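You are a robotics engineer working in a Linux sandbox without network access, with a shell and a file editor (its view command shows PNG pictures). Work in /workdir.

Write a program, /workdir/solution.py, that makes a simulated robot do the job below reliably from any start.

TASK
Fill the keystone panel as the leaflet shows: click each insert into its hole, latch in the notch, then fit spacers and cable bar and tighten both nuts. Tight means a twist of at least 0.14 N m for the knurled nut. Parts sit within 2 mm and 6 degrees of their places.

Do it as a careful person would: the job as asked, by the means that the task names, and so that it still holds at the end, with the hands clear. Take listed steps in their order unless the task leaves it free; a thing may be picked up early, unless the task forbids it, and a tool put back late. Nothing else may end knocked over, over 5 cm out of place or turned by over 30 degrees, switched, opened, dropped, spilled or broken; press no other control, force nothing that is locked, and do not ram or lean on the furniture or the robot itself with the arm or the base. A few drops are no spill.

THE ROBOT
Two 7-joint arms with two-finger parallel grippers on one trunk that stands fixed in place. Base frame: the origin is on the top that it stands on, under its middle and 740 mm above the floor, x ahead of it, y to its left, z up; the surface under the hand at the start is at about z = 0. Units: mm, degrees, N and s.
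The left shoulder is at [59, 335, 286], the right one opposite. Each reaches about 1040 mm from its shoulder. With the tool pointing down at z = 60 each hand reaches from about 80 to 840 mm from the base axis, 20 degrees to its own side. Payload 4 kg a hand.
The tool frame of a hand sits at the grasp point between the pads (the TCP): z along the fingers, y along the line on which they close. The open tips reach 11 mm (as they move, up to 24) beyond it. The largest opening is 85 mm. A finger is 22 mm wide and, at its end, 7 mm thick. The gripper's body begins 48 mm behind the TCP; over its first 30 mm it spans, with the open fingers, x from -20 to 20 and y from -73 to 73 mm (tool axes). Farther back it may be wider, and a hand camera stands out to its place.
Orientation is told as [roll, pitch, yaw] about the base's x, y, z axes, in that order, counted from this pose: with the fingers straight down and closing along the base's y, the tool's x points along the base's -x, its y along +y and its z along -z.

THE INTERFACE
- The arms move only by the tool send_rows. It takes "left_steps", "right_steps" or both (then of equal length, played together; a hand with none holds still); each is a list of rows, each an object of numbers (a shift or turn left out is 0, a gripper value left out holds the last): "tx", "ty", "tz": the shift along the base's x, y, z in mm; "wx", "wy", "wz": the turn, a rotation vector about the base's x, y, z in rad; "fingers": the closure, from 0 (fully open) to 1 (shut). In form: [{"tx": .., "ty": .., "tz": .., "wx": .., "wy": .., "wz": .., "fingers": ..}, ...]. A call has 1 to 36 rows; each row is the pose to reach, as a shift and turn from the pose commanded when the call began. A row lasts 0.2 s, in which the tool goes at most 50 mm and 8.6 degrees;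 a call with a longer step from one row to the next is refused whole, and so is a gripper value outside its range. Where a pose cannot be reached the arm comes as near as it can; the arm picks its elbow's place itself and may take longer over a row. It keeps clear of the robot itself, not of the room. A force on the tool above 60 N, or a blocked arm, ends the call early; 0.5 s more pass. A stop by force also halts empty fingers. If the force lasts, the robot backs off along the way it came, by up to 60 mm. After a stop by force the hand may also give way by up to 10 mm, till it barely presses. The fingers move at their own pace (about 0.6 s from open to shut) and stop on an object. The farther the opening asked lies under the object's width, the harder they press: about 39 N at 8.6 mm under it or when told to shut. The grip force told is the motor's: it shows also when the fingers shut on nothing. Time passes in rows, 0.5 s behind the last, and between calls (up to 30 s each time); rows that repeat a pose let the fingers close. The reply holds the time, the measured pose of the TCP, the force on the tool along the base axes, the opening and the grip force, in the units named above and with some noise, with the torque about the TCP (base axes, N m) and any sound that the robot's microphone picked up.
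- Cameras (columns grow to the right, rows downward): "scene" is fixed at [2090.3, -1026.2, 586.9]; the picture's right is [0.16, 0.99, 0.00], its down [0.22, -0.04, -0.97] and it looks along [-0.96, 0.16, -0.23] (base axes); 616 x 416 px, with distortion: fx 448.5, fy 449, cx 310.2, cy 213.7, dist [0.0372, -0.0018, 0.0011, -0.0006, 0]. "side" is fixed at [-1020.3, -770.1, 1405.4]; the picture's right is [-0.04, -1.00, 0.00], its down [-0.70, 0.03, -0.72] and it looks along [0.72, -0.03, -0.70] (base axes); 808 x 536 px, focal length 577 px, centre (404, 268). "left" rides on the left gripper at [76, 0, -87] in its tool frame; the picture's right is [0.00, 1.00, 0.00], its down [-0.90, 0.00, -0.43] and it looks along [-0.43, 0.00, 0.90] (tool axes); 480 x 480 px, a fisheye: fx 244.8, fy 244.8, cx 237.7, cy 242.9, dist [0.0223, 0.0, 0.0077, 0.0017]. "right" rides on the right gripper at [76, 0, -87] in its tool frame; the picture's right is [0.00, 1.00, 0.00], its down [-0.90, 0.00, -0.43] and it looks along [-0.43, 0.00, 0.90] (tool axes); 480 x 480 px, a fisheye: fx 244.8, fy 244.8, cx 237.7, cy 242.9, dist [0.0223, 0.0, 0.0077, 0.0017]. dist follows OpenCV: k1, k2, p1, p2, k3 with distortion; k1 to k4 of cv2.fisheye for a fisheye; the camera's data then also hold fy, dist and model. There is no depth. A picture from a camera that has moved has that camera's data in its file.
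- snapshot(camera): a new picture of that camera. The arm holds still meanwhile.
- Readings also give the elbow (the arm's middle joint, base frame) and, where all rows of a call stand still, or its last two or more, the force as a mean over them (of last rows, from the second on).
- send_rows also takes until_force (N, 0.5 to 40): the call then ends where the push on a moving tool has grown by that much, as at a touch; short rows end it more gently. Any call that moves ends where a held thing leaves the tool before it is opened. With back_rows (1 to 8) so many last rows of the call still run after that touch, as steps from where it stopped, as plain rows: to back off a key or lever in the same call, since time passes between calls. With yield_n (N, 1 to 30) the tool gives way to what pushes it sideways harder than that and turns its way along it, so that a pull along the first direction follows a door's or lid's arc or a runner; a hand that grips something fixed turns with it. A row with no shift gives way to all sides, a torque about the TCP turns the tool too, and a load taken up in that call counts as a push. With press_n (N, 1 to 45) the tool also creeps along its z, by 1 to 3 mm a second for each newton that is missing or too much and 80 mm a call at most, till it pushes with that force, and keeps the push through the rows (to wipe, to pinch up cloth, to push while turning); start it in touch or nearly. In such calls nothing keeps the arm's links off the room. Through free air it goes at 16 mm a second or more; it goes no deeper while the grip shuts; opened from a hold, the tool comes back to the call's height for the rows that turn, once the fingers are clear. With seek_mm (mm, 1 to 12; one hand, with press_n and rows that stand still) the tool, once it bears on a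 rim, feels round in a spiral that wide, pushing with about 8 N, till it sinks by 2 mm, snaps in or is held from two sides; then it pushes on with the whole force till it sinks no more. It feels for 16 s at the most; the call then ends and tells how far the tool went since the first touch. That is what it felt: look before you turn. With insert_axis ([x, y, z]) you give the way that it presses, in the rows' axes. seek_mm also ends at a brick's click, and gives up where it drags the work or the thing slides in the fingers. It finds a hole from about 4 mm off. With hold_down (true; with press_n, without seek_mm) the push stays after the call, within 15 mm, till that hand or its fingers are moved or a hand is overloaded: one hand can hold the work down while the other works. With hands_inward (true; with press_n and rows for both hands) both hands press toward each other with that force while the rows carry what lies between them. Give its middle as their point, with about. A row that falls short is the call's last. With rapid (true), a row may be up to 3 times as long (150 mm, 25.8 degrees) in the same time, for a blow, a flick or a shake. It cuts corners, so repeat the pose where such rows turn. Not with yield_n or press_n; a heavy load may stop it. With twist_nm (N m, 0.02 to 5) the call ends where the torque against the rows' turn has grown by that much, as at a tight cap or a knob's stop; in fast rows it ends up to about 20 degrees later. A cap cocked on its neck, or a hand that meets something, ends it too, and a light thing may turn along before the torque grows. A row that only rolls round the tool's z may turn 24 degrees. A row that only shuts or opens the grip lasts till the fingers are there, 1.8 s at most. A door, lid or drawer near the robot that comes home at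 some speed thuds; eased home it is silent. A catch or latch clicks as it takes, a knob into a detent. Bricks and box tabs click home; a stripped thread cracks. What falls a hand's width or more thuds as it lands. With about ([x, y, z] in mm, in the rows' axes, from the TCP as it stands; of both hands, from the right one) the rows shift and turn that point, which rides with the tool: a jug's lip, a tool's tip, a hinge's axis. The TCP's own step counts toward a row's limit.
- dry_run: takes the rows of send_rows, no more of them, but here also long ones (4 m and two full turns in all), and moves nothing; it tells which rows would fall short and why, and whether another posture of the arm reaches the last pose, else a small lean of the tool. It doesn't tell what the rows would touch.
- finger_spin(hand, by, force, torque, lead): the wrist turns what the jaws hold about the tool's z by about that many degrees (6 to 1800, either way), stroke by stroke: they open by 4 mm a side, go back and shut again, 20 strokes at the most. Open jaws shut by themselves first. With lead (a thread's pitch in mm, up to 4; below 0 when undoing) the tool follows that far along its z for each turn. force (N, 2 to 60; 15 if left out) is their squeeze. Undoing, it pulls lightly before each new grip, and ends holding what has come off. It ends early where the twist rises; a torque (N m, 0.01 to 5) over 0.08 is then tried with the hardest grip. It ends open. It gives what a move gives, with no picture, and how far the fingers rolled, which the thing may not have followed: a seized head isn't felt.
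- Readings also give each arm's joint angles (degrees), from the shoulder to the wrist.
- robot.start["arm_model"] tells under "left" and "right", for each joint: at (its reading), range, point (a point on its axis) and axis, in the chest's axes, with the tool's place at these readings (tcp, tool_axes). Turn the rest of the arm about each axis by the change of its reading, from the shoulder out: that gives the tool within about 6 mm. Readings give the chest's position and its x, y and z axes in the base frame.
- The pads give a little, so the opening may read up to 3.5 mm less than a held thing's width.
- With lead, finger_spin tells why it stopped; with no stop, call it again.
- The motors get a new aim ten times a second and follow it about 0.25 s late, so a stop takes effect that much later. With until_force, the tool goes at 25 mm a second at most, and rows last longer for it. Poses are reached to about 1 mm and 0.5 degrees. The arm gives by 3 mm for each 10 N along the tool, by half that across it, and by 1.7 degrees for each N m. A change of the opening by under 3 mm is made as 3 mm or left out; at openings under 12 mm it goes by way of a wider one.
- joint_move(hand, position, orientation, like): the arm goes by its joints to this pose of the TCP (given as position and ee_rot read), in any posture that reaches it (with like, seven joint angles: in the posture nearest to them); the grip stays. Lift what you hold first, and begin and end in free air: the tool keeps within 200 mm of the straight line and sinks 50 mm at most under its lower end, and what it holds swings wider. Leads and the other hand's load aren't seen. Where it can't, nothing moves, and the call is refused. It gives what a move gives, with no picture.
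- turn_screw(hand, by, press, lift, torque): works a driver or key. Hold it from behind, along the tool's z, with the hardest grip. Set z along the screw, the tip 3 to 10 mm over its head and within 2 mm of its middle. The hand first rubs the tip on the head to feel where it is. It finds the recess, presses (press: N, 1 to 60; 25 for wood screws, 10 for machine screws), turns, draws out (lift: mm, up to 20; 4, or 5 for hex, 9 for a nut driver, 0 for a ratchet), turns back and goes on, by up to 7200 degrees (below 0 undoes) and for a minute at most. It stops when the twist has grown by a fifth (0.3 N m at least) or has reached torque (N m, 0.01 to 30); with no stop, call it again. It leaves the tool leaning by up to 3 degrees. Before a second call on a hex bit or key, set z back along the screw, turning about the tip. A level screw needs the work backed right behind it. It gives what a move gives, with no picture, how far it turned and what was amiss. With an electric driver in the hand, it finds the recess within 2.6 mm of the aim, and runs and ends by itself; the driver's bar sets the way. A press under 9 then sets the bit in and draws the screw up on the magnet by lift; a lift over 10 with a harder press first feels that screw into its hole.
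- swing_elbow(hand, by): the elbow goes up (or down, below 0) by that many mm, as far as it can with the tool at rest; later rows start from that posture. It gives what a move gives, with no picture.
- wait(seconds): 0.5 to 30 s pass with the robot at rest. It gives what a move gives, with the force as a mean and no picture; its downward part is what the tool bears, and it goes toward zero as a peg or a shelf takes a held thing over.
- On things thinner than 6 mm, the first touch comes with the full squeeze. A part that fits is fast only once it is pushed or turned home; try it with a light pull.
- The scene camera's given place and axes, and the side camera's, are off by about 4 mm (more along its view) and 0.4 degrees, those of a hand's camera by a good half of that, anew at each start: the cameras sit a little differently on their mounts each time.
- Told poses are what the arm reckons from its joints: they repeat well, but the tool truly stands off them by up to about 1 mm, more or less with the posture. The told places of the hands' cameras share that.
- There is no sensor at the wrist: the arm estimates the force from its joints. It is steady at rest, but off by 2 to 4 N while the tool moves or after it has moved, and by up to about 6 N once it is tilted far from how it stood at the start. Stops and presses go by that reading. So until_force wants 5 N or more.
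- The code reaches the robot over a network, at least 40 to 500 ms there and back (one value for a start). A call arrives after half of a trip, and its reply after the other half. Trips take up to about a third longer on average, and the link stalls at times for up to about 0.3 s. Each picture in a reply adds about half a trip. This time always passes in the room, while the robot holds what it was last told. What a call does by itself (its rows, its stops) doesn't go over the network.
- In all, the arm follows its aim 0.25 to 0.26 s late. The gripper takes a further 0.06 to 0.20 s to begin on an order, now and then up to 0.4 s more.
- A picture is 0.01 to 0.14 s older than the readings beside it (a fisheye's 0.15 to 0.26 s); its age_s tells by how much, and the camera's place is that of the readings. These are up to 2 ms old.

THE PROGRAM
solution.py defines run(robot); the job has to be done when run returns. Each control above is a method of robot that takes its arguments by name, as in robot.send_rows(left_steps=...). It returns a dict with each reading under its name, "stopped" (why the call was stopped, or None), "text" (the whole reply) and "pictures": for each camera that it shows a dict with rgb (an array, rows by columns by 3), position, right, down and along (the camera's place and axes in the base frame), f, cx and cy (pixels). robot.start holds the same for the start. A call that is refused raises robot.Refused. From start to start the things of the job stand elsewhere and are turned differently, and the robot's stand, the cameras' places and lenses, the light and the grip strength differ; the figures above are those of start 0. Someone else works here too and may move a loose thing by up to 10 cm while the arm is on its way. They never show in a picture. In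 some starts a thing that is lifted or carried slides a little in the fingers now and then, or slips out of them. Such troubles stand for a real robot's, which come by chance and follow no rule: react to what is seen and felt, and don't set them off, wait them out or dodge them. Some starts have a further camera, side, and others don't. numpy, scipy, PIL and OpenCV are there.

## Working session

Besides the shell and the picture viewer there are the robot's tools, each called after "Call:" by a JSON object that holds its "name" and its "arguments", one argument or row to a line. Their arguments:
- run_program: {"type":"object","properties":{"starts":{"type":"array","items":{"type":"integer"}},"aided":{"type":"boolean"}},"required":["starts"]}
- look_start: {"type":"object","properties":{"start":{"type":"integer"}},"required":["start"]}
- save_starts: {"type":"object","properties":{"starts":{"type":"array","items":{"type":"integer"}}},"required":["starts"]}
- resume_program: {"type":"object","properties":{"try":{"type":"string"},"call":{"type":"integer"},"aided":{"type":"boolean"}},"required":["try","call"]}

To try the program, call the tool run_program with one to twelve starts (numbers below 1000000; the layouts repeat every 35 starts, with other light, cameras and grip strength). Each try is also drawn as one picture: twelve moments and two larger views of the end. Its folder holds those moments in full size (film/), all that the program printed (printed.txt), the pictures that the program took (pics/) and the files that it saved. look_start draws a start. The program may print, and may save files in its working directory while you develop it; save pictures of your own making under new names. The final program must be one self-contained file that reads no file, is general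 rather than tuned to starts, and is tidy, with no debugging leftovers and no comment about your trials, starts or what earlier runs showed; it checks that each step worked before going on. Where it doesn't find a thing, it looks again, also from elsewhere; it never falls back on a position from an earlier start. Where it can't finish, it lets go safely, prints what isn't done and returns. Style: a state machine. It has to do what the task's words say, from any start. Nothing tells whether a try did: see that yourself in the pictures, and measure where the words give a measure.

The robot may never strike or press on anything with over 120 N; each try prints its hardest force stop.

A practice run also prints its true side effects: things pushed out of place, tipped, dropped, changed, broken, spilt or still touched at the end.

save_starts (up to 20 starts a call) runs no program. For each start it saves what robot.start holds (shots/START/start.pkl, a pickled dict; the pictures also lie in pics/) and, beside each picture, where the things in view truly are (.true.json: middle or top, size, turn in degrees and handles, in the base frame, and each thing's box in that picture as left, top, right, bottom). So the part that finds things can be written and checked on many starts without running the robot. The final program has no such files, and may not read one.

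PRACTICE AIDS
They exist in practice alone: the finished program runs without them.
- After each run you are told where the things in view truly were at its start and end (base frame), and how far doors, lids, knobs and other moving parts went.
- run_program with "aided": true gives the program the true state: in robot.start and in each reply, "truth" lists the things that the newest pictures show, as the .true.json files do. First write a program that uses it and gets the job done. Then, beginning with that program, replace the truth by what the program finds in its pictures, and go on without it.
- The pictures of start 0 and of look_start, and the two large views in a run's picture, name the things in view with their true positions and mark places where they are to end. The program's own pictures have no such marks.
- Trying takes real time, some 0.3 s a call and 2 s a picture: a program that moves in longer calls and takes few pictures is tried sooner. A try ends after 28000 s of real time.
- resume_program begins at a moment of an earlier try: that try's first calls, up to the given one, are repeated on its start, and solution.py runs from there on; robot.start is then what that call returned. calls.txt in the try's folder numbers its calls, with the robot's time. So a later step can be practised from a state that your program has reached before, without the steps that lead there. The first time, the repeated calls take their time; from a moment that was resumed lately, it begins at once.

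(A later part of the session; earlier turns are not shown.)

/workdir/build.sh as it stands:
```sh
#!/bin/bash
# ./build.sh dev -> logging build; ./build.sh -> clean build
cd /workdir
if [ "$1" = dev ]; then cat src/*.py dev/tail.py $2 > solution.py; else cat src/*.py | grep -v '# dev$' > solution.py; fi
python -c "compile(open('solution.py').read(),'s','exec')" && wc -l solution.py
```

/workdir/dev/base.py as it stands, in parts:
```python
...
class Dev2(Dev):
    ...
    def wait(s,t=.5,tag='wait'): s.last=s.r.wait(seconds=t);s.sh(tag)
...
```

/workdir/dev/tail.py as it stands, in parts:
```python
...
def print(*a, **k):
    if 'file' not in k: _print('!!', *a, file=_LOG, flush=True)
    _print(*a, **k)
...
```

```bash
cd /workdir; cat src/10_fixture.py src/12_shapes.py
```

```text
# ---------------------------------------------------------------- the work board and what stands round it

BOARD_TOP = 14.0
BOARD_XS, BOARD_YS = (-290, 290), (-38, 162)
PLATE_TOP, FRAME_TOP, STUD_TOP = 16.0, 24.0, 68.0
HOLE_XS = 24.0 * (np.arange(8) - 3.5)
HOLE_OUTLINE = ((7.35, (-8.07, 8.07)), (4, (-10.8, -8.07)))     # half the width and the ys of a hole and its notch
STUD_XS = (-112.0, 112.0)
BAR_REST_TOP = 23.0

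MAST = pillar(0, 0, 51, (0, 50)) + [Box((-25, 25), (-25, 25), (50, 92)), Box((-105, 74), (-24, 24), (92, 115)),
                                    Box((-150, 22), (-20, 20), (115, 900))]
PEDESTALS = [box for y in (-330, 330) for box in pillar(60, y, 46, (0, 230))
             + [Box((-5, 60), (y - 35, y + 35), (0, 115)), Box((5, 115), (y - 55, y + 55), (230, 345))]]
ROBOT_BOXES = MAST + PEDESTALS
TABLE = Box((-2000, 2000), (-2000, 2000), (-100, 0))
LEAFLET = Box((-265, 235), (0, 300), (0, 300), Pose(turn(x=-27), (0, 168, 0)))
HOLDER = [Box((-82, 82), (22.8 * side, 29 * side), (0, 22.5)) for side in (-1, 1)] \
    + [Box((127.5 * side, 134 * side), (-16, 16), (0, 22.5)) for side in (-1, 1)] \
    + [Box((65.5 * side, 74.5 * side), (116, 156), (0, BAR_REST_TOP)) for side in (-1, 1)]
PLATE = Box((-127, 127), (-22, 22), (BOARD_TOP, PLATE_TOP))
ROW = Box((-100, 100), (-19, 15.2), (PLATE_TOP, FRAME_TOP))
STUDS = [Box((x - 2.5, x + 2.5), (-2.5, 2.5), (PLATE_TOP, STUD_TOP)) for x in STUD_XS]
PANEL = [PLATE, ROW] + STUDS
PEGS = [Box((x - 3, x + 3), (-13, -7), (0, 29)) for x in (190, 245)]
BOARD = Box(BOARD_XS, BOARD_YS, (0, BOARD_TOP))


def fixed_boxes(panel):
    """Everything that stays where it is, in the base frame."""
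    return [TABLE] + ROBOT_BOXES + [box.placed(panel) for box in [BOARD, LEAFLET] + HOLDER + PANEL + PEGS]


class Ground:
    """What loose parts may lie on: the table, the board, the panel and the boxes of what is fitted to it."""

    def __init__(self, panel, fitted=()):
        self.panel, self.fitted = panel, fitted

    def height(self, points):
        x, y, _ = np.moveaxis(self.panel.inverse(points), -1, 0)
        on_board = (BOARD_XS[0] < x) & (x < BOARD_XS[1]) & (BOARD_YS[0] < y) & (y < BOARD_YS[1])
        heights = np.where((abs(x) < 100) & (abs(y) < 29), FRAME_TOP, BOARD_TOP * on_board)
        for box in self.fitted:
            over = (np.abs(box.pose.inverse(points)[..., :2]) < box.half[:2] + 2).all(-1)
            heights = np.maximum(heights, over * round(box.pose.p[2] + box.half[2]))
        return heights


def scenery(panel, parts):
    """What may be taken for a part in a picture, from the back to the front: pieces with their paints.

    None stands for any paint. The parts are the known ones, as boxes with their paints.
    """
    def border(zs):
        return [Box((x - 0.3, x + 0.3), BOARD_YS, zs) for x in BOARD_XS] \
            + [Box(BOARD_XS, (y - 0.3, y + 0.3), zs) for y in BOARD_YS]

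    def pieces(boxes):
        return np.vstack([box.placed(panel).pieces(45) for box in boxes])

    sheet = Box((-265, 235), (0, 1), (0, 300), Pose(turn(x=-27), (0, 172, 0)))
    holes = [Box((x - w, x + w), ys, (FRAME_TOP - 0.1, FRAME_TOP)) for x in HOLE_XS for w, ys in HOLE_OUTLINE]
    bright, grey = ("pale", "metal"), ("black", "pale", "metal")
    return [(np.vstack([box.pieces(80) for box in ROBOT_BOXES]), grey), (pieces([sheet]), [None]),
            (pieces(border((0, 11))), ["black"]), (pieces(border((11, BOARD_TOP))), bright), (pieces(PEGS), grey),
            (pieces([PLATE]), ["black"]), (pieces(HOLDER), ["orange"]), (pieces([ROW]), bright),
            (pieces(holes), ["black", "hole"])] \
        + [(box.pieces(45), paints) for box, paints in sorted(parts, key=lambda part: part[0].pose.p[2])] \
        + [(pieces(STUDS), grey)]


# ---------------------------------------------------------------- what things look like

# A colour is (lightness, red against green, blue against green): logarithms, counted from the board's.
# A paint is a lightness range, a tint and how far the tint may stray; shade pales a tint toward the board's.
PAINTS = {
    "board": ((-1.0, 0.5), (0.0, 0.0), 0.035), "wood": ((-0.9, 0.7), (0.26, -0.2), 0.055),
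    "blue": ((-1.2, 0.1), (-0.33, 0.65), 0.16), "green": ((-1.3, 0.1), (-0.57, -0.66), 0.16),
    "yellow": ((-1.0, 0.3), (0.3, -1.3), 0.16), "orange": ((-1.1, 0.2), (0.82, -0.65), 0.13),
    "red": ((-1.4, 0.0), (1.19, 0.0), 0.16), "purple": ((-1.1, 0.2), (0.61, 0.78), 0.16),
    "gold": ((-1.0, 0.3), (0.38, -0.75), 0.13), "black": ((-3.0, -0.65), (0.1, 0.05), 0.07),
    "pale": ((-0.5, 0.9), (0.11, 0.0), 0.055), "cream": ((-0.4, 0.9), (0.12, 0.0), 0.055),
    "metal": ((-0.4, 0.9), (0.1, 0.04), 0.05), "mirror": ((-0.8, 0.7), (0.15, -0.05), 0.11),
    "hole": ((-3.0, -0.3), (0.08, 0.0), 0.1), "bore": ((-3.0, -0.7), (0.14, 0.0), 0.12),
}
TELLING = {"mirror": 0.3, "bore": 4.0, "hole": 2.0}


def likeness(colours, paint):
    """How well each colour fits the paint, from 0 to 1."""
    (darkest, lightest), tint, stray = PAINTS[paint]
    tint, light = np.array(tint, np.float32), colours[..., 0]
    depth = np.clip(colours[..., 1:] @ tint / max(tint @ tint, 1e-6), 0.65 if stray > 0.125 else 1.0, 1.3)
    off = ((colours[..., 1] - depth * tint[0]) ** 2 + (colours[..., 2] - depth * tint[1]) ** 2) / stray ** 2
    return np.exp(-0.5 * (off + (np.maximum(np.maximum(darkest - light, light - lightest), 0) / 0.15) ** 2))


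class Prism:
    """A convex outline, counterclockwise, drawn out along z."""

    def __init__(self, outline, zs, paint):
        self.outline, self.zs, self.paint = np.array(outline, float), zs, paint
        self.sides = np.roll(self.outline, -1, 0) - self.outline
        walls = unit(np.c_[self.sides[:, 1], -self.sides[:, 0], np.zeros(len(outline))])
        self.normals = np.vstack([walls, -UP, UP])
        self.offsets = np.r_[dot(walls[:, :2], self.outline), -zs[0], zs[1]]

    def edges(self, spacing):
        """Yields points on the edges: place, direction and the normals of the two faces that meet there."""
        def shares(length):
            count = max(1, round(length / spacing))
            return (np.arange(count) + 0.5) / count
        low, high = self.zs
        for k, (corner, side) in enumerate(zip(self.outline, self.sides)):
            for z, end in ((low, -UP), (high, UP)) if high - low > 0.5 else ((high, UP), (low, -UP))[:1 + (low < 0)]:
                for share in shares(np.linalg.norm(side)):
                    yield np.r_[corner + share * side, z], np.r_[side, 0], self.normals[k], end
            for share in shares(high - low) if high - low > 0.5 else ():
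                yield np.r_[corner, low + share * (high - low)], UP, self.normals[:-2][k - 1], self.normals[k]


def block(xs, ys, zs, paint):
    (left, right), (front, back) = sorted(xs), sorted(ys)
    return Prism([(left, front), (right, front), (right, back), (left, back)], zs, paint)


def disc(radius, zs, paint, x=0.0, sides=20):
    angles = np.arange(sides) * 2 * np.pi / sides
    return Prism(np.c_[x + radius * np.cos(angles), radius * np.sin(angles)], zs, paint)


class Shape:
    """Painted prisms, with points on their edges."""

    def __init__(self, prisms, spacing=1.6):
        self.prisms = prisms
        self.normals = np.vstack([prism.normals for prism in prisms] + [np.zeros(3)])
        self.paints = np.array([prism.paint for prism in prisms for _ in prism.normals] + [""])
        self.palette = set(self.paints_at(Pose())[:-1])
        edges = np.array([edge for prism in prisms for edge in prism.edges(spacing)])
        self.points, self.directions, self.faces = edges[:, 0], unit(edges[:, 1]), edges[:, 2:]

    def paints_at(self, pose):
        """The faces' paints: bare steel looks grey where it faces up, and mirrors the ground elsewhere."""
        steel = np.where(self.normals @ pose.R[2] > 0.45, "metal", "mirror")
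        return np.where(self.paints == "steel", steel, self.paints)

    def cast(self, eye, rays):
        """The depth and the face at which each ray first meets the shape; -1 is the face of a miss."""
        depth, face, first = np.full(len(rays), np.inf), np.full(len(rays), -1), 0
        for prism in self.prisms:
            rates = prism.normals @ rays.T
            rates[rates == 0] = 1e-9
            hits = (prism.offsets - prism.normals @ eye)[:, None] / rates
            entries = np.where(rates < 0, hits, -np.inf)
            entry = entries.max(0)
            nearer = (entry < np.where(rates > 0, hits, np.inf).min(0)) & (entry < depth) & (entry > 0)
            depth[nearer], face[nearer] = entry[nearer], first + entries[:, nearer].argmax(0)
            first += len(prism.normals)
        return depth, face

    def outline(self, pose, eye):
        """The edge points seen from the eye: places, ways across the edge, paints on either side, weights."""
        eye = pose.inverse(eye)
        facing = dot(self.faces, (eye - self.points)[:, None]) > 0
        smooth = dot(self.faces[:, 0], self.faces[:, 1]) > 0.8
        seen = np.where(smooth, facing.sum(1) == 1, facing.any(1))
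        points, sights = self.points[seen], self.points[seen] - eye
        across = unit(np.cross(self.directions[seen], sights))
        depths, faces = self.cast(eye, unit(np.vstack([sights - 0.25 * across, sights + 0.25 * across])))
        depths, faces = depths.reshape(2, -1), faces.reshape(2, -1)
        paints = self.paints_at(pose)[faces]
        crease = dot(*self.normals[faces]) < 0.8
        weights = np.where(paints[0] != paints[1], 1.0, 0.4 * crease)
        weights *= np.where((paints == "mirror").any(0) & (paints == "").any(0), 0.4, 1.0) + (paints == "bore").any(0)
        keep = (np.abs(depths.min(0) - np.linalg.norm(sights, axis=1)) < 2.5) & (weights > 0)
        return pose(points[keep]), across[keep] @ pose.R.T, paints[:, keep], weights[keep]


def insert_shape(paint, height, latch_paint, extras):
    """An insert stands on its nose at the origin, with its latch toward -y."""
    return Shape([block((-7, 7), (-8, 8), (0, 8.5), paint), block((-8.3, 8.3), (-9.8, 9.8), (8.5, height), paint),
                  block((-3.8, 3.8), (-12.3, -9.8), (8.5, 20.5), latch_paint)] + extras)


def jack_shape(paint):
    teeth = [block((4.7 * side, 8.3 * side), (-9.8, 9.8), (29.6, 33.8), paint) for side in (-1, 1)]
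    return insert_shape(paint, 29.6, "pale", teeth + [block((-5.5, 5.5), (-3.8, 4.2), (-0.05, 0), "black")])


COAX = insert_shape("pale", 22, "black", [disc(5.6, (22, 25), "gold", sides=6), disc(4.6, (25, 34), "gold", sides=14),
                                          disc(3.4, (34, 34.05), "pale", sides=14)])
BLANK = insert_shape("black", 22, "pale", [])
SPACER = Shape([disc(7, (0, 40), "cream"), disc(3.1, (-0.05, 0), "hole", sides=12),
                disc(3.1, (40, 40.05), "hole", sides=12)])
NUT = Shape([disc(5, (0, 5), "steel", sides=16), disc(9.3, (5, 15), "steel", sides=28),
             disc(2.5, (-0.05, 0), "bore", sides=12), disc(2.5, (15, 15.05), "bore", sides=12)])
BAR = Shape([block((-122, 122), (-8, 8), (0, 6), "metal")]
            + [disc(3.3, (6, 6.05), "hole", x=x, sides=12) for x in STUD_XS], spacing=4)
FRAME = Shape([block((-127, 127), (-22, 22), (PLATE_TOP - 0.1, PLATE_TOP), "black"),
               block((-100.1, 100.1), (-19, 15.2), (FRAME_TOP - 0.1, FRAME_TOP), "pale")]
              + [block((115.5 * a, 124 * a), (13 * b, 19 * b), (PLATE_TOP, PLATE_TOP + 0.02), "board")
                 for a in (-1, 1) for b in (-1, 1)]
              + [block((x - w, x + w), ys, (FRAME_TOP, FRAME_TOP + 0.02), "hole")
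                 for x in HOLE_XS for w, ys in HOLE_OUTLINE], spacing=4)


@dataclass(frozen=True)
class Kind:
    """A sort of loose part. Its z runs from the end that goes down, and its body is centred on z."""
    name: str
    shape: Shape
    paint: str
    size: tuple
    body: tuple         # the stretch of z that fingers can hold
    tips: float         # the z of the fingertips while it is fitted
    mouth: float        # the height at which it meets its hole or stud
    is_round: bool = False

    @property
    def middle(self):
        return np.array([0, 0, self.size[2] / 2])

    @property
    def paints(self):
        """The paints that it shows in a picture; the bar's holes are too small to count."""
        return {"metal", "pale"} if self.shape is BAR else self.shape.palette

    def box(self, pose, margin=0.0):
        points = self.shape.points
        return Box(*zip(points.min(0) - margin, points.max(0) + margin), pose)

    def core(self):
        """Points that the pads ought to cover."""
        half = (2.5, 2.5) if self.is_round else np.array(self.size[:2]) / 2 - 1
        return grid(np.linspace(-half[0], half[0], 5), np.linspace(-half[1], half[1], 5), np.linspace(*self.body, 9))


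INSERT_KINDS = [Kind(f"{paint} jack", jack_shape(paint), paint, (16.6, 20, 34), (9, 31), 22, FRAME_TOP)
                for paint in ("blue", "green", "yellow", "orange", "red", "purple")]
INSERT_KINDS.insert(3, Kind("coax coupler", COAX, "pale", (16.6, 20, 34), (9, 22), 12, FRAME_TOP))
INSERT_KINDS.append(Kind("blanking insert", BLANK, "black", (16.6, 20, 22), (5, 22), 12, FRAME_TOP))
SPACER_KIND = Kind("spacer", SPACER, "pale", (14, 14, 40), (4, 36), 22, STUD_TOP, True)
BAR_KIND = Kind("cable bar", BAR, "pale", (244, 16, 6), (0, 6), -1.5, STUD_TOP)
NUT_KIND = Kind("nut", NUT, "pale", (20, 20, 15), (5, 15), 4.5, STUD_TOP, True)
```

```bash
cd /workdir; for s in 192:289:302 195:293:304 204:730:739 207:404:412; do IFS=: read a b c <<< "$s"; echo == $a; awk -v b=$b -v c=$c '$1>=b && $1<=c' runs/041_start$a/detail.txt | cut -c1-220; done
```

```text
== 192
289 send_rows right 3 {'tx': 1.25, 'ty': 0.35, 'tz': -3.96} {} [459.5, -99.4, 64.5] [0.1, -1.0, -1.4] 19.9 None 
290 send_rows right 2 {'tx': -0.65, 'ty': -0.45, 'tz': -1.96} {} [458.6, -99.7, 62.0] [0.4, 0.3, -1.2] 19.9 None 
291 send_rows right 8 {'tx': 0.25, 'ty': -0.15, 'tz': -7.46} {'until_force': 9} [459.0, -99.8, 58.4] [-2.8, -1.9, 5.7] 19.9 None 
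292 send_rows right 4 {} {'press_n': 18, 'insert_axis': [0, 0, -1]} [459.0, -99.9, 58.3] [-5.8, -3.7, 18.1] 19.9 None 
293 send_rows right 4 {} {'press_n': 28, 'insert_axis': [0, 0, -1]} [459.0, -100.0, 58.1] [-5.9, -4.0, 10.7] 19.9 None 
294 wait right 1 {} {'seconds': 0.5} [459.0, -99.6, 50.9] [-4.3, -1.1, 13.0] 19.9 None snap
295 send_rows right 1 {'tz': 3.72} {} [459.0, -99.6, 50.9] [-2.1, -0.4, 5.5] 19.9 None 
296 send_rows right 1 {'tz': 1.47} {} [459.0, -99.6, 50.9] [-1.0, 0.2, 1.4] 19.9 None 
297 send_rows right 5 {'tz': 39.3} {} [459.1, -100.3, 89.3] [-1.1, 0.2, -5.1] 19.9 None 
299 send_rows right 6 {'tx': 39.21, 'ty': 74.19, 'tz': 1.57, 'wz': -0.08} {} [497.6, -25.6, 91.1] [-0.4, 0.2, -4.0] 19.9 None 
300 send_rows right 8 {'tx': 0.74, 'ty': -0.4, 'tz': -36.93} {'until_force': 7} [498.8, -26.7, 53.4] [0.1, -0.8, -3.8] 19.9 None 
301 send_rows right 3 {'tx': -0.46, 'ty': 0.7, 'tz': -3.23} {'until_force': 7} [498.3, -25.6, 51.2] [-1.5, -0.7, -1.3] 19.9 None 
302 send_rows right 1 {'fingers': 0.62} {} [498.4, -25.7, 51.2] [-0.8, 0.1, -0.9] 31.8 None 
== 195
293 send_rows right 3 {'tx': 0.95, 'ty': 0.27, 'tz': -4.22} {} [459.3, -98.7, 64.2] [-0.7, -0.8, 0.6] 20.1 None 
294 send_rows right 2 {'tx': -0.75, 'ty': -0.43, 'tz': -1.92} {} [458.2, -98.8, 62.2] [-0.1, -1.6, -0.2] 20.1 None 
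295 send_rows right 8 {'tx': 0.35, 'ty': -0.33, 'tz': -7.92} {'until_force': 9} [458.3, -99.3, 57.3] [-2.3, -1.5, 6.1] 20.1 None 
296 send_rows right 4 {} {'press_n': 18, 'insert_axis': [0, 0, -1]} [458.3, -99.4, 57.3] [-5.7, -3.3, 18.7] 20.1 None 
297 send_rows right 4 {} {'press_n': 28, 'insert_axis': [0, 0, -1]} [458.3, -99.4, 57.2] [-8.2, -4.4, 27.1] 20.1 None 
298 wait right 1 {} {'seconds': 0.5} [458.4, -99.6, 50.2] [-3.3, -1.1, 19.8] 20.1 None snap
299 send_rows right 1 {'tz': 5.1} {} [458.4, -99.6, 49.9] [-2.1, -0.2, 3.2] 20.1 None 
300 send_rows right 6 {'tz': 40.3} {} [458.3, -99.2, 89.4] [-1.8, 0.6, -3.8] 20.1 None 
302 send_rows right 6 {'tx': 39.63, 'ty': 73.6, 'tz': 0.83, 'wz': -0.09} {} [497.9, -26.0, 90.1] [-0.6, -0.4, -1.7] 20.1 None 
303 send_rows right 8 {'ty': 1.01, 'tz': -36.58} {'until_force': 7} [498.1, -25.0, 54.2] [-0.3, 0.5, -1.7] 20.1 None 
304 send_rows right 4 {'tx': -0.19, 'tz': -4.68} {'until_force': 7} [498.4, -24.8, 50.2] [-1.2, -0.4, 1.0] 20.1 None 
== 204
730 send_rows right 4 {'tx': -0.39, 'ty': 0.11, 'tz': -4.53} {} [553.9, -99.3, 64.0] [0.5, 2.1, -0.7] 20.1 None 
731 send_rows right 2 {'ty': 0.11, 'tz': -1.73} {} [553.4, -99.0, 62.6] [0.3, 2.6, 0.7] 20.1 None 
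732 send_rows right 9 {'tx': 0.51, 'ty': -0.19, 'tz': -8.33} {'until_force': 9} [554.2, -99.2, 57.9] [-1.4, 1.2, 6.8] 20.1 None 
733 send_rows right 4 {} {'press_n': 18, 'insert_axis': [0, 0, -1]} [554.2, -99.1, 57.9] [-5.8, -1.1, 19.1] 20.1 None 
734 send_rows right 4 {} {'press_n': 28, 'insert_axis': [0, 0, -1]} [554.2, -99.1, 57.9] [-8.9, -2.4, 27.8] 20.1 None 
735 wait right 1 {} {'seconds': 0.5} [554.2, -99.1, 57.9] [-8.5, -2.3, 27.7] 20.1 None 
736 send_rows right 1 {'tz': 7.74} {} [554.2, -99.1, 57.9] [-4.5, -0.2, 15.6] 20.1 None 
737 send_rows right 1 {'tz': 4.11} {} [554.2, -99.1, 57.9] [-2.0, 0.9, 8.7] 20.1 None 
738 send_rows right 1 {'tz': 2.04} {} [554.2, -99.1, 57.9] [-0.8, 1.4, 5.3] 20.1 None 
739 send_rows right 1 {'tz': 1.02} {} [554.2, -99.1, 57.9] [-0.2, 1.9, 3.4] 20.1 None 
== 207
404 send_rows right 3 {'tx': 0.3, 'ty': 0.75, 'tz': -4.13} {} [457.2, -99.2, 64.4] [-0.5, -1.2, 0.3] 20.0 None 
405 send_rows right 1 {'tx': 0.2, 'ty': -0.15, 'tz': -1.43} {} [457.7, -99.1, 63.7] [-0.1, -1.2, 1.2] 20.0 None 
406 send_rows right 9 {'tx': -0.3, 'ty': -0.25, 'tz': -8.73} {'until_force': 9} [457.5, -99.3, 58.7] [-1.0, -2.4, 1.5] 20.0 stopped in row 9 (right hand): the force on the tool changed by as much as was asked; the comman
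407 send_rows right 4 {} {'press_n': 18, 'insert_axis': [0, 0, -1]} [457.6, -99.2, 58.8] [-5.9, -5.5, 19.8] 20.0 None 
408 send_rows right 4 {} {'press_n': 28, 'insert_axis': [0, 0, -1]} [457.6, -99.2, 58.7] [-8.1, -6.8, 28.1] 20.0 None 
409 wait right 1 {} {'seconds': 0.5} [457.6, -99.2, 58.7] [-8.0, -6.8, 28.0] 20.0 None 
410 send_rows right 1 {'tz': 7.68} {} [457.6, -99.3, 58.7] [-4.2, -4.6, 13.7] 20.0 None 
411 send_rows right 1 {'tz': 3.39} {} [457.6, -99.3, 58.7] [-2.0, -3.2, 5.5] 20.0 None 
412 send_rows right 1 {'tz': 0.93} {} [457.6, -99.3, 58.7] [-1.6, -2.8, 3.9] 20.0 None 
```

```bash
cd /workdir; for d in runs/041_* runs/038_* runs/021_*; do grep -v "claim\|found\|elbow" $d/log.txt | awk -v d=${d##*start} '/^ALIGN/{a=""} /^ +in hand/{h=$0} /^ +panel/{p=$2 $3 $4} /^ +aimed/{a=$0} /^CLICK/{printf "\n%s %-8s",d,$2; on=1; next} /^[A-Z]/{on=0} on&&/entered/{printf " e %s/%s",$2,$3} on&&/sought/{printf " SEEK %s",$2} on&&/pushed/{printf " | %s %s %s",$2,$3,$4}'; done > /tmp/clicks.txt; wc -l /tmp/clicks.txt; grep -c snap /tmp/clicks.txt; awk 'NF' /tmp/clicks.txt | grep "|.*|" | head -90
```

```text
236 /tmp/clicks.txt
197
188 blue     e 2.6/5.2 | 4.1 15.7  | 0.0 27.2 snap
188 green    e 2.4/-0.2 | 4.7 17.5  | -0.1 28.1 snap
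188 orange   e 2.4/7.4 | 4.9 17.6  | 0.3 25.2 snap
188 blanking e 5.8/0.7 | 1.5 17.6  | 0.4 28.2 snap
190 orange   e 2.4/5.5 | 4.3 14.6  | -0.1 25.3 snap
190 blue     e 3.5/7.4 | 1.8 14.0  | -0.9 26.3 snap
190 red      e 3.0/5.5 | 4.0 15.5  | -0.6 24.5 snap
190 purple   e 2.8/6.8 | 4.0 16.4  | -0.6 25.8 snap
190 blanking e 5.5/-0.5 | 1.1 18.0  | -0.6 24.6 snap
192 green    e 2.5/7.2 | 4.6 17.5  | 0.3 29.4 snap
192 coax     e 2.1/7.1 | 6.8 19.5  | 6.6 12.1 
192 red      e 6.2/-0.8 | 0.2 18.4  | -1.5 28.1  | -2.7 36.4 
192 purple   e -1.3/2.2 e -1.2/4.8 SEEK 7.5 | -1.7 20.9  | -1.9 30.6  | -3.1 36.0 
192 orange   e 6.6/0.8 | -0.3 19.2  | -0.5 28.5  | -2.2 36.8 
192 red      e 5.7/1.9 | -0.8 18.8  | -1.1 30.3  | -2.6 38.6 
192 purple   e 6.5/0.2 | -1.0 19.7  | -1.1 30.0  | -1.8 37.9 
192 blanking e 5.3/-1.2 | -1.3 20.5  | -1.3 28.2  | -1.8 36.3 
193 red      e 2.8/6.4 | 4.1 18.8  | -0.0 29.4 snap
193 green    e 3.0/6.4 | 3.5 18.8  | -0.1 28.9 snap
193 yellow   e 2.9/6.5 | 2.9 15.1  | -0.1 28.3 snap
193 blanking e 5.5/-1.2 | 1.2 19.4  | 0.3 28.8 snap
194 coax     e 6.3/-1.4 | 1.9 17.1  | 0.7 24.4 snap
194 orange   e 2.1/7.2 | 4.9 15.0  | -0.1 24.9 snap
194 purple   e 2.7/6.8 | 2.4 15.2  | -0.0 27.2 snap
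194 blanking e 5.6/-1.2 | 1.1 17.1  | 0.1 25.9 snap
195 blue     e 2.6/-0.1 | 4.9 15.4  | 0.4 23.1 snap
195 yellow   e 2.3/0.0 | 5.6 14.8  | 0.8 22.4 snap
195 coax     e 3.0/5.3 | 6.0 17.9  | 5.9 26.3 
195 orange   e 5.9/0.6 | -0.6 17.6  | -0.8 26.6  | -3.9 33.1 
195 red      e 6.1/0.1 | -1.0 16.0  | -1.1 25.1  | -3.8 32.4 
195 purple   e 6.3/-0.3 | -1.6 16.7  | -2.0 27.6  | -4.8 32.2 
195 blanking e 5.8/0.1 | -0.6 15.0  | -0.7 25.5  | -2.4 32.0 
198 blue     e 2.2/-1.6 | 4.9 15.5  | 0.7 24.5 snap
198 coax     e 6.2/0.6 | 1.8 18.9  | 0.2 27.2 snap
198 red      e 2.6/7.8 | 2.8 14.9  | 0.7 26.8 snap
198 blanking e 2.3/8.4 | 6.6 18.9  | 5.3 26.1  | -3.9 35.1 snap
201 green    e 2.3/2.2 | 5.4 16.3  | 0.7 27.2 snap
201 yellow   e 2.3/7.6 | 5.1 15.1  | 0.7 25.3 snap
201 coax     e 6.5/-0.3 | 1.7 16.4  | 0.5 26.3 snap
201 blanking e 5.5/-0.3 | 1.7 18.4  | 1.6 29.0  | -1.0 33.2 snap
202 yellow   e 2.4/8.4 | 4.5 17.2  | 0.4 28.6 snap
202 coax     e 6.5/0.1 | 1.4 15.6  | 0.4 26.7 snap
202 purple   e 3.3/5.7 | 1.2 13.0  | -0.7 27.3 snap
202 blanking e 2.9/-0.2 | 1.1 15.4  | 0.1 26.0 snap
204 blue     e 2.7/5.6 | 4.4 17.6  | 0.2 27.8 snap
204 yellow   e 2.2/1.0 | 4.3 18.1  | -0.1 28.6 snap
204 orange   e 2.7/-0.5 | 4.1 16.6  | -0.0 26.8 snap
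204 blanking e 2.4/6.9 | 6.6 19.2  | 6.6 27.9 
206 blue     e 2.7/8.4 | 4.4 19.1  | -0.3 29.6 snap
206 coax     e 5.2/-0.6 | 1.4 16.3  | 0.2 26.6 snap
206 orange   e 2.7/5.1 | 4.4 15.4  | -0.0 25.2 snap
206 purple   e 2.5/7.2 | 3.8 18.7  | 0.0 28.3 snap
206 blanking e 6.2/0.3 | 1.5 18.5  | 0.3 27.2 snap
207 blue     e 2.9/5.3 | 3.7 16.5  | -0.2 26.7 snap
207 yellow   e 2.5/2.0 | 4.4 16.4  | 0.2 27.6 snap
207 coax     e 2.3/1.1 | 6.8 19.4  | 6.7 27.7 
207 blanking e 6.0/-0.9 | 1.2 17.3  | 1.1 27.7  | -0.4 34.9 snap
166 blue     e 2.6/0.9 | 4.1 16.5  | 0.2 27.0 snap
166 blue     | 0.3 18.1  | 0.2 27.1  | -2.0 33.8  | -14.2 31.4 
166 green    | 0.3 17.7  | -0.1 28.1  | -3.2 33.7  | -14.3 38.1 
166 yellow   | 0.2 16.8  | 0.2 27.2  | -2.2 32.6  | -13.8 34.0 
166 coax     e 6.1/0.0 | 1.3 18.7  | 0.3 26.7 snap
166 coax     | 0.5 19.0  | 0.5 27.3  | -2.7 33.7  | -5.2 46.2 
166 red      e 2.7/0.5 | 4.1 16.1  | 0.1 28.6 snap
166 blanking e 2.3/7.0 | 6.6 19.1  | 0.1 28.6 snap
166 blanking | 0.4 19.3  | 0.3 29.8  | -3.6 32.1  | -4.8 45.3 
167 blue     e 2.7/-1.1 | 4.1 16.3  | -0.2 26.6 snap
167 blue     | 0.3 18.6  | -0.5 28.3  | -4.2 33.9  | -13.7 40.6 
167 green    | 0.5 17.9  | -0.7 28.2  | -3.7 33.8  | -14.4 38.8 
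167 yellow   e 2.7/6.8 | 3.9 17.0  | -0.0 26.6 snap
167 yellow   | 0.7 17.3  | 0.2 27.2  | -4.2 31.9  | -13.9 38.2 
167 coax     | 0.7 18.3  | 0.1 27.8  | -3.4 32.0  | -5.2 45.3 
167 orange   e 2.2/7.1 | 4.6 17.1  | -0.0 27.5 snap
167 purple   e 2.5/0.3 | 4.1 14.8  | -0.6 25.4 snap
167 blanking e 5.1/0.6 | 1.6 16.5  | -0.3 27.7 snap
167 blanking | 0.5 17.3  | 0.3 27.7  | -3.6 32.2  | -4.9 45.5 
105 red      e 2.7/0.7 | 3.4 0.2  | 0.0 25.3 snap
106 coax     e 5.7/0.7 | 2.3 1.9  | 2.0 27.2  | 0.9 -0.4 snap
106 blanking e 5.6/-0.1 | 1.1 16.0  | -0.0 0.5 snap
108 yellow   e 2.3/8.1 | 4.0 1.2  | 0.6 25.3 snap
108 coax     e 5.6/-1.4 | 2.1 18.6  | 0.8 -1.8 snap
108 blanking e 6.2/0.0 | 1.1 17.8  | 0.2 1.0 snap
109 coax     e 5.8/-0.8 | 1.5 0.9  | 0.3 24.8 snap
109 blanking e 6.4/0.5 | 1.1 18.2  | -0.2 1.6 snap
111 yellow   e 2.5/7.3 | 2.7 -1.4  | 0.0 21.7 snap
111 purple   e 2.3/7.3 | 4.0 2.0  | 0.4 21.7 snap
111 blanking e 6.5/0.0 | 2.0 17.3  | 2.1 1.3  | 2.0 28.7 
111 blanking e 6.5/1.5 | 2.0 18.5  | 2.1 2.1  | 1.7 28.5 
111 blanking e 5.8/1.0 | 2.9 20.2  | 2.9 1.8  | 2.6 31.1 
111 blanking e 6.8/0.4 | 1.4 18.1  | 1.6 2.4  | 1.3 28.1 
```

```bash
cd /workdir; awk 'NF' /tmp/clicks.txt | grep -E "^(188|19[0-48]|20[0-9]) " | grep -v "|.*|" | awk '{printf "%s %s %s %s|%s %s;  ", $1,$2,$4,$6,$7,$8} NR%4==0{print ""}'; echo; for s in 188 193 194 201; do grep "press_n" runs/041_start$s/detail.txt | sed 's/send_rows//; s/{}//; s/, .insert_axis.*-1\]//' | cut -c1-110; done
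```

```text
188 yellow 3.4/5.1 0.3|16.9 snap;  188 coax 5.6/0.3 0.4|18.0 snap;  188 red 3.3/8.4 0.4|13.7 snap;  188 purple 3.1/4.0 0.1|12.7 snap;  
190 green 3.3/5.0 1.0|10.2 snap;  190 yellow 4.1/5.4 0.4|14.2 snap;  190 coax 6.6/1.0 0.1|15.9 snap;  192 blue 3.8/5.7 -0.2|16.6 snap;  
192 yellow 3.2/4.8 0.4|16.8 snap;  192 purple -1.9/4.0 -1.8/4.8|SEEK -0.8;  192 purple -1.2/0.6 -1.3/3.8|SEEK 0.2;  192 purple -1.8/-1.3 -1.7/1.7|SEEK -0.6;  
192 purple -1.2/3.4 -1.1/3.4|SEEK -1.0;  192 purple -1.4/2.6 -1.3/4.4|SEEK -0.9;  193 blue 3.5/8.0 0.1|15.8 snap;  193 coax 6.3/0.5 0.3|18.0 snap;  
193 orange 3.3/5.6 0.4|16.9 snap;  193 purple 3.1/5.2 0.1|15.9 snap;  194 blue 3.2/5.9 0.5|15.2 snap;  194 green 3.3/4.3 0.5|15.9 snap;  
194 yellow 2.3/6.2 0.7|13.7 snap;  194 red 3.5/4.9 0.4|12.6 snap;  198 green 2.3/4.8 1.2|14.2 snap;  198 yellow 2.9/8.0 0.6|14.4 snap;  
198 orange 2.9/6.7 1.4|14.7 snap;  198 purple 2.8/6.8 0.9|16.0 snap;  201 blue 3.7/5.1 0.2|15.6 snap;  201 orange 3.5/7.2 0.9|14.6 snap;  
201 red 3.2/5.8 0.4|13.5 snap;  201 purple 2.4/6.9 1.2|12.6 snap;  202 blue 3.4/4.7 0.5|15.2 snap;  202 green 4.0/6.2 0.5|15.6 snap;  
202 orange 2.7/5.6 1.0|15.7 snap;  202 red 2.8/7.0 0.3|12.4 snap;  204 green 3.2/8.2 0.4|15.9 snap;  204 coax 5.6/1.5 0.7|18.8 snap;  
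204 red 2.4/4.0 1.8|15.3 snap;  204 purple 2.9/-0.5 0.3|7.6 snap;  204 blanking 5.4/1.9 0.3|15.9 snap;  206 green 3.6/5.3 0.2|18.7 snap;  
206 yellow 2.8/6.9 0.6|12.2 snap;  206 red 3.2/5.0 0.1|15.2 snap;  207 purple 3.0/4.7 0.3|13.9 snap;  207 green 3.0/7.4 -0.2|14.5 snap;  
207 coax 6.6/4.0 0.4|17.6 snap;  207 orange 3.9/5.2 -0.0|13.4 snap;  207 red 3.1/5.2 0.1|11.8 snap;  
168  right 4  {'press_n': 18} [386.1, -99.8, 65.3] [-3.0, 0.1, 16.0] 19.9 None 
169  right 4  {'press_n': 28} [385.8, -99.8, 61.2] [-5.0, -5.2, 27.5] 19.9 None snap
239  right 4  {'press_n': 18} [410.0, -99.9, 65.5] [-3.3, -1.4, 17.8] 19.9 None 
240  right 4  {'press_n': 28} [410.1, -100.0, 60.7] [-7.7, -3.7, 28.4] 19.9 None snap
278  right 4  {'press_n': 18} [434.4, -100.3, 62.4] [-4.2, -2.7, 16.6] 19.9 None snap
318  right 4  {'press_n': 18} [458.9, -100.4, 52.4] [-4.7, -1.4, 17.8] 19.9 None snap
412  right 4  {'press_n': 18} [482.7, -99.1, 66.6] [-4.9, -2.7, 18.2] 19.9 None 
413  right 4  {'press_n': 28} [484.0, -99.3, 62.0] [-8.3, -3.4, 25.8] 19.9 None snap
482  right 4  {'press_n': 18} [506.6, -99.3, 61.9] [-6.7, -4.8, 12.9] 19.9 None snap
579  right 4  {'press_n': 18} [531.2, -99.9, 61.3] [-3.5, -3.1, 13.8] 19.9 None snap
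648  right 4  {'press_n': 18} [554.2, -99.3, 52.8] [-7.0, -3.1, 17.8] 19.9 None 
649  right 4  {'press_n': 28} [554.1, -99.8, 51.7] [-11.9, -5.1, 28.4] 19.9 None snap
146  right 4  {'press_n': 18} [507.0, -99.7, 65.5] [-4.5, 0.5, 17.1] 20.1 None 
147  right 4  {'press_n': 28} [507.2, -99.9, 61.4] [-8.4, -2.4, 27.7] 20.1 None snap
221  right 4  {'press_n': 18} [387.6, -99.5, 61.5] [-2.7, 0.0, 13.4] 20.1 None snap
309  right 4  {'press_n': 18} [411.1, -98.9, 65.3] [-6.1, -0.7, 17.9] 20.1 None 
310  right 4  {'press_n': 28} [411.2, -99.3, 61.7] [-7.9, -3.0, 28.0] 20.1 None snap
349  right 4  {'press_n': 18} [434.6, -98.9, 64.2] [-2.7, -0.4, 14.5] 20.1 None 
350  right 4  {'press_n': 28} [434.6, -99.3, 61.2] [-6.3, -3.0, 27.7] 20.1 None snap
391  right 4  {'press_n': 18} [459.0, -99.4, 51.9] [-3.9, -0.4, 16.7] 20.1 None snap
487  right 4  {'press_n': 18} [482.8, -99.3, 61.2] [-6.1, -1.7, 15.8] 20.1 None snap
556  right 4  {'press_n': 18} [529.8, -99.3, 61.5] [-7.8, 0.7, 15.8] 20.1 None snap
649  right 4  {'press_n': 18} [554.5, -99.1, 52.7] [-5.9, -2.3, 18.7] 20.1 None 
650  right 4  {'press_n': 28} [554.7, -99.4, 51.8] [-8.7, -3.6, 28.1] 20.1 None snap
154  right 4  {'press_n': 18} [389.6, -100.7, 63.3] [-3.3, -1.1, 16.4] 20.0 None snap
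226  right 4  {'press_n': 18} [410.2, -100.3, 62.8] [-3.9, -3.1, 17.9] 20.0 None snap
263  right 4  {'press_n': 18} [433.3, -100.3, 62.0] [-4.1, -2.0, 13.5] 20.0 None snap
303  right 4  {'press_n': 18} [457.3, -100.3, 52.7] [-6.3, -3.1, 18.7] 20.0 None 
304  right 4  {'press_n': 28} [457.2, -100.2, 51.5] [-9.2, -4.4, 26.0] 20.0 None snap
370  right 4  {'press_n': 18} [481.9, -100.0, 66.4] [-5.2, -3.0, 16.0] 20.0 None 
371  right 4  {'press_n': 28} [482.6, -99.3, 61.4] [-6.9, -4.1, 25.9] 20.0 None snap
437  right 4  {'press_n': 18} [505.3, -100.3, 61.8] [-5.6, -1.2, 15.5] 20.0 None snap
536  right 4  {'press_n': 18} [530.1, -99.7, 63.3] [-5.1, 0.0, 15.4] 20.0 None 
537  right 4  {'press_n': 28} [530.4, -100.3, 60.9] [-9.6, -4.6, 27.4] 20.0 None snap
604  right 4  {'press_n': 18} [553.9, -100.4, 52.8] [-7.3, -4.4, 18.5] 20.0 None 
605  right 4  {'press_n': 28} [553.4, -100.5, 51.8] [-11.3, -5.7, 27.3] 20.0 None snap
120  right 4  {'press_n': 18} [386.4, -100.0, 62.5] [-4.5, -0.3, 16.9] 19.9 None snap
187  right 4  {'press_n': 18} [409.7, -98.9, 67.0] [-3.8, -2.6, 16.5] 19.9 None 
188  right 4  {'press_n': 28} [409.6, -99.3, 62.3] [-6.5, -3.2, 27.4] 19.9 None snap
226  right 4  {'press_n': 18} [433.0, -99.9, 66.7] [-3.0, -1.6, 16.8] 19.9 None 
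227  right 4  {'press_n': 28} [433.0, -99.3, 62.3] [-6.7, -4.4, 27.0] 19.9 None snap
268  right 4  {'press_n': 18} [457.6, -100.1, 53.9] [-3.6, -3.6, 18.1] 19.9 None 
269  right 4  {'press_n': 28} [457.4, -99.9, 52.7] [-7.0, -5.7, 28.0] 19.9 None snap
364  right 4  {'press_n': 18} [482.1, -100.0, 62.7] [-4.1, -3.3, 15.6] 19.9 None snap
438  right 4  {'press_n': 18} [506.3, -100.3, 62.4] [-5.5, -1.6, 14.6] 19.9 None snap
533  right 4  {'press_n': 18} [529.9, -100.3, 63.0] [-4.9, -2.5, 13.2] 19.9 None snap
608  right 4  {'press_n': 18} [554.0, -100.2, 53.1] [-7.3, -1.6, 18.4] 19.9 None 
609  right 4  {'press_n': 28} [554.0, -100.1, 53.0] [-11.1, -3.3, 29.0] 19.9 None 
610  right 4  {'press_n': 37} [554.4, -100.4, 50.4] [-13.0, -4.6, 33.2] 19.9 None snap
```

```bash
cd /workdir; cat dev/pic.py; cat inj.sh; ls dev; python dev/pic.py 041_start207 80 79 2>&1 | tail -2
```

```text
"""python dev/pic.py TRY n n ... : the n-th snapshots (1-based) side by side"""
import glob,cv2,sys,numpy as np
num=lambda x:int(x.split('/')[-1].split('_')[0])
f=sorted((x for x in glob.glob(f'/workdir/runs/{sys.argv[1]}/pics/*.png') if num(x)>0),key=num)
ims=[cv2.imread(f[int(n)-1]) for n in sys.argv[2:]]
cv2.imwrite('/workdir/pics/m.png',np.hstack(ims));print(len(f),[f[int(n)-1].split('/')[-1] for n in sys.argv[2:]])
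#!/bin/bash
# ./inj.sh N "[('bar',0.5)]"
cd /workdir; (echo "FITTED_N, DROPS = $1, $2"; echo "MOST_MOVES, MOST_SETBACKS = 40, ${3:-30}"; cat dev/inject.py) > /tmp/inj.py; ./build.sh dev /tmp/inj.py
ba.py
base.py
brief.py
cal.pkl
clicks.py
collect.py
conv.py
dbg.py
e1.py
e10.py
e2.py
e3.py
e4.py
e5.py
e6.py
e7.py
e8.py
e9.py
geo.py
inject.py
inject_all.py
load.py
mast.py
mount2.npy
odd.py
parts.pkl
pic.py
replay.py
show.py
stats.py
t_panel.py
t_parts.py
t_plan.py
t_survey.py
t_ways.py
tail.py
tri.py
172 ['451_right.png', '445_right.png']
```

```bash
cd /workdir; cat > solution.py <<'EOF'
import numpy as np
def run(robot):
    def show(tag, r):
        print(tag, r['right_position'], r['right_ft_force'], r['right_finger_gap'], r['stopped'], r.get('heard'), round(r['clock'],1)); return r
    r = show('start', robot.start)
    for force in (18, 18, 18, 28):
        f = np.array(r['right_ft_force'][:2]) * 0.2
        r = show(f'push {force} shift {f.round(2)}', robot.send_rows(right_steps=[{'tx': float(f[0]), 'ty': float(f[1])}] * 4, press_n=force, insert_axis=[0, 0, -1]))
        r = show('  wait', robot.wait(seconds=0.5))
        if r.get('heard'): break
EOF
grep -n "^ *40[5-9]" runs/041_start207/calls.txt | cut -c1-150
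```

```text
405:405 705.0 s send_rows
406:406 708.0 s send_rows
407:407 709.8 s send_rows
408:408 711.6 s send_rows
409:409 713.1 s wait
```

Call:
{"name": "resume_program", "arguments": {
  "try": "041_start207",
  "call": 407
}}

```text
start 207: the program ran to its end; ended at 723 s after 8 calls; force stops 0; side effects: pp insert is still touched; picture: runs/042_start207/film.png
truly, at the start (base frame, mm): bar spacer middle [644.0, -194.0, 20.0], turned 16.0 degrees; bar spacer middle [780.0, -23.0, 20.0], turned -132.0 degrees; cable bar middle [470.0, 36.0, 26.0], turned 0.0 degrees; panel jack middle [716.0, 26.0, 23.0], turned 127.0 degrees; panel jack middle [303.0, -87.0, 23.0], turned -2.0 degrees; panel jack middle [330.0, -26.0, 31.0], turned 12.0 degrees; coax coupler middle [498.0, -26.0, 31.0], turned -5.0 degrees; panel jack middle [159.0, -22.0, 9.0], turned 32.0 degrees; panel jack middle [806.0, -93.0, 9.0], turned 98.0 degrees; panel jack middle [538.0, -167.0, 10.0], turned -75.0 degrees; blanking insert middle [275.0, -196.0, 9.0], turned -130.0 degrees; knurled nut middle [679.0, -73.0, 22.0], turned 83.0 degrees; knurled nut middle [496.0, -152.0, 8.0], turned 87.0 degrees; keystone panel leaflet middle [453.0, 187.0, 133.0], turned -1.0 degrees; panel work board middle [470.0, -38.0, 14.0], turned 0.0 degrees; keystone panel middle [470.0, -100.0, 41.0], turned 0.0 degrees
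truly, at the end (base frame, mm): bar spacer middle [644.0, -194.0, 20.0], turned 16.0 degrees; bar spacer middle [780.0, -23.0, 20.0], turned -132.0 degrees; cable bar middle [470.0, 36.0, 26.0], turned 0.0 degrees; panel jack middle [386.0, -100.0, 32.0], turned 0.0 degrees; panel jack middle [410.0, -100.0, 32.0], turned -1.0 degrees; panel jack middle [434.0, -100.0, 32.0], turned 0.0 degrees; coax coupler middle [458.0, -100.0, 32.0], turned 0.0 degrees; panel jack middle [159.0, -22.0, 9.0], turned 32.0 degrees; panel jack middle [806.0, -93.0, 9.0], turned 98.0 degrees; panel jack middle [530.0, -100.0, 32.0], turned -1.0 degrees; blanking insert middle [275.0, -196.0, 9.0], turned -130.0 degrees; knurled nut middle [679.0, -73.0, 22.0], turned 83.0 degrees; knurled nut middle [496.0, -152.0, 8.0], turned 87.0 degrees; keystone panel middle [470.0, -100.0, 41.0], turned 0.0 degrees; panel work board middle [470.0, -38.0, 14.0], turned 0.0 degrees; keystone panel leaflet middle [453.0, 187.0, 133.0], turned -1.0 degrees
start [457.8, -99.2, 58.9] [-5.9, -5.5, 19.8] 20.0 None None 709.8
push 18 shift [-1.18 -1.1 ] [457.3, -100.0, 52.7] [-2.8, -5.5, 15.5] 20.0 None snap 711.6
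  wait [457.3, -100.0, 52.7] [-2.7, -5.5, 15.4] 20.0 None None 713.1
push 18 shift [-0.54 -1.1 ] [457.3, -100.0, 52.7] [-3.1, -4.2, 17.0] 20.0 None None 714.9
  wait [457.3, -100.0, 52.7] [-3.2, -4.2, 17.1] 20.0 None None 716.4
push 18 shift [-0.64 -0.84] [457.3, -100.1, 52.7] [-1.9, -2.9, 18.1] 20.0 None None 718.3
  wait [457.2, -100.1, 52.7] [-2.0, -3.0, 18.1] 20.0 None None 719.8
push 28 shift [-0.4 -0.6] [457.2, -100.1, 52.6] [-5.1, -3.5, 27.9] 20.0 None None 721.6
  wait [457.2, -100.1, 52.6] [-5.1, -3.5, 27.9] 20.0 None None 723.1
```

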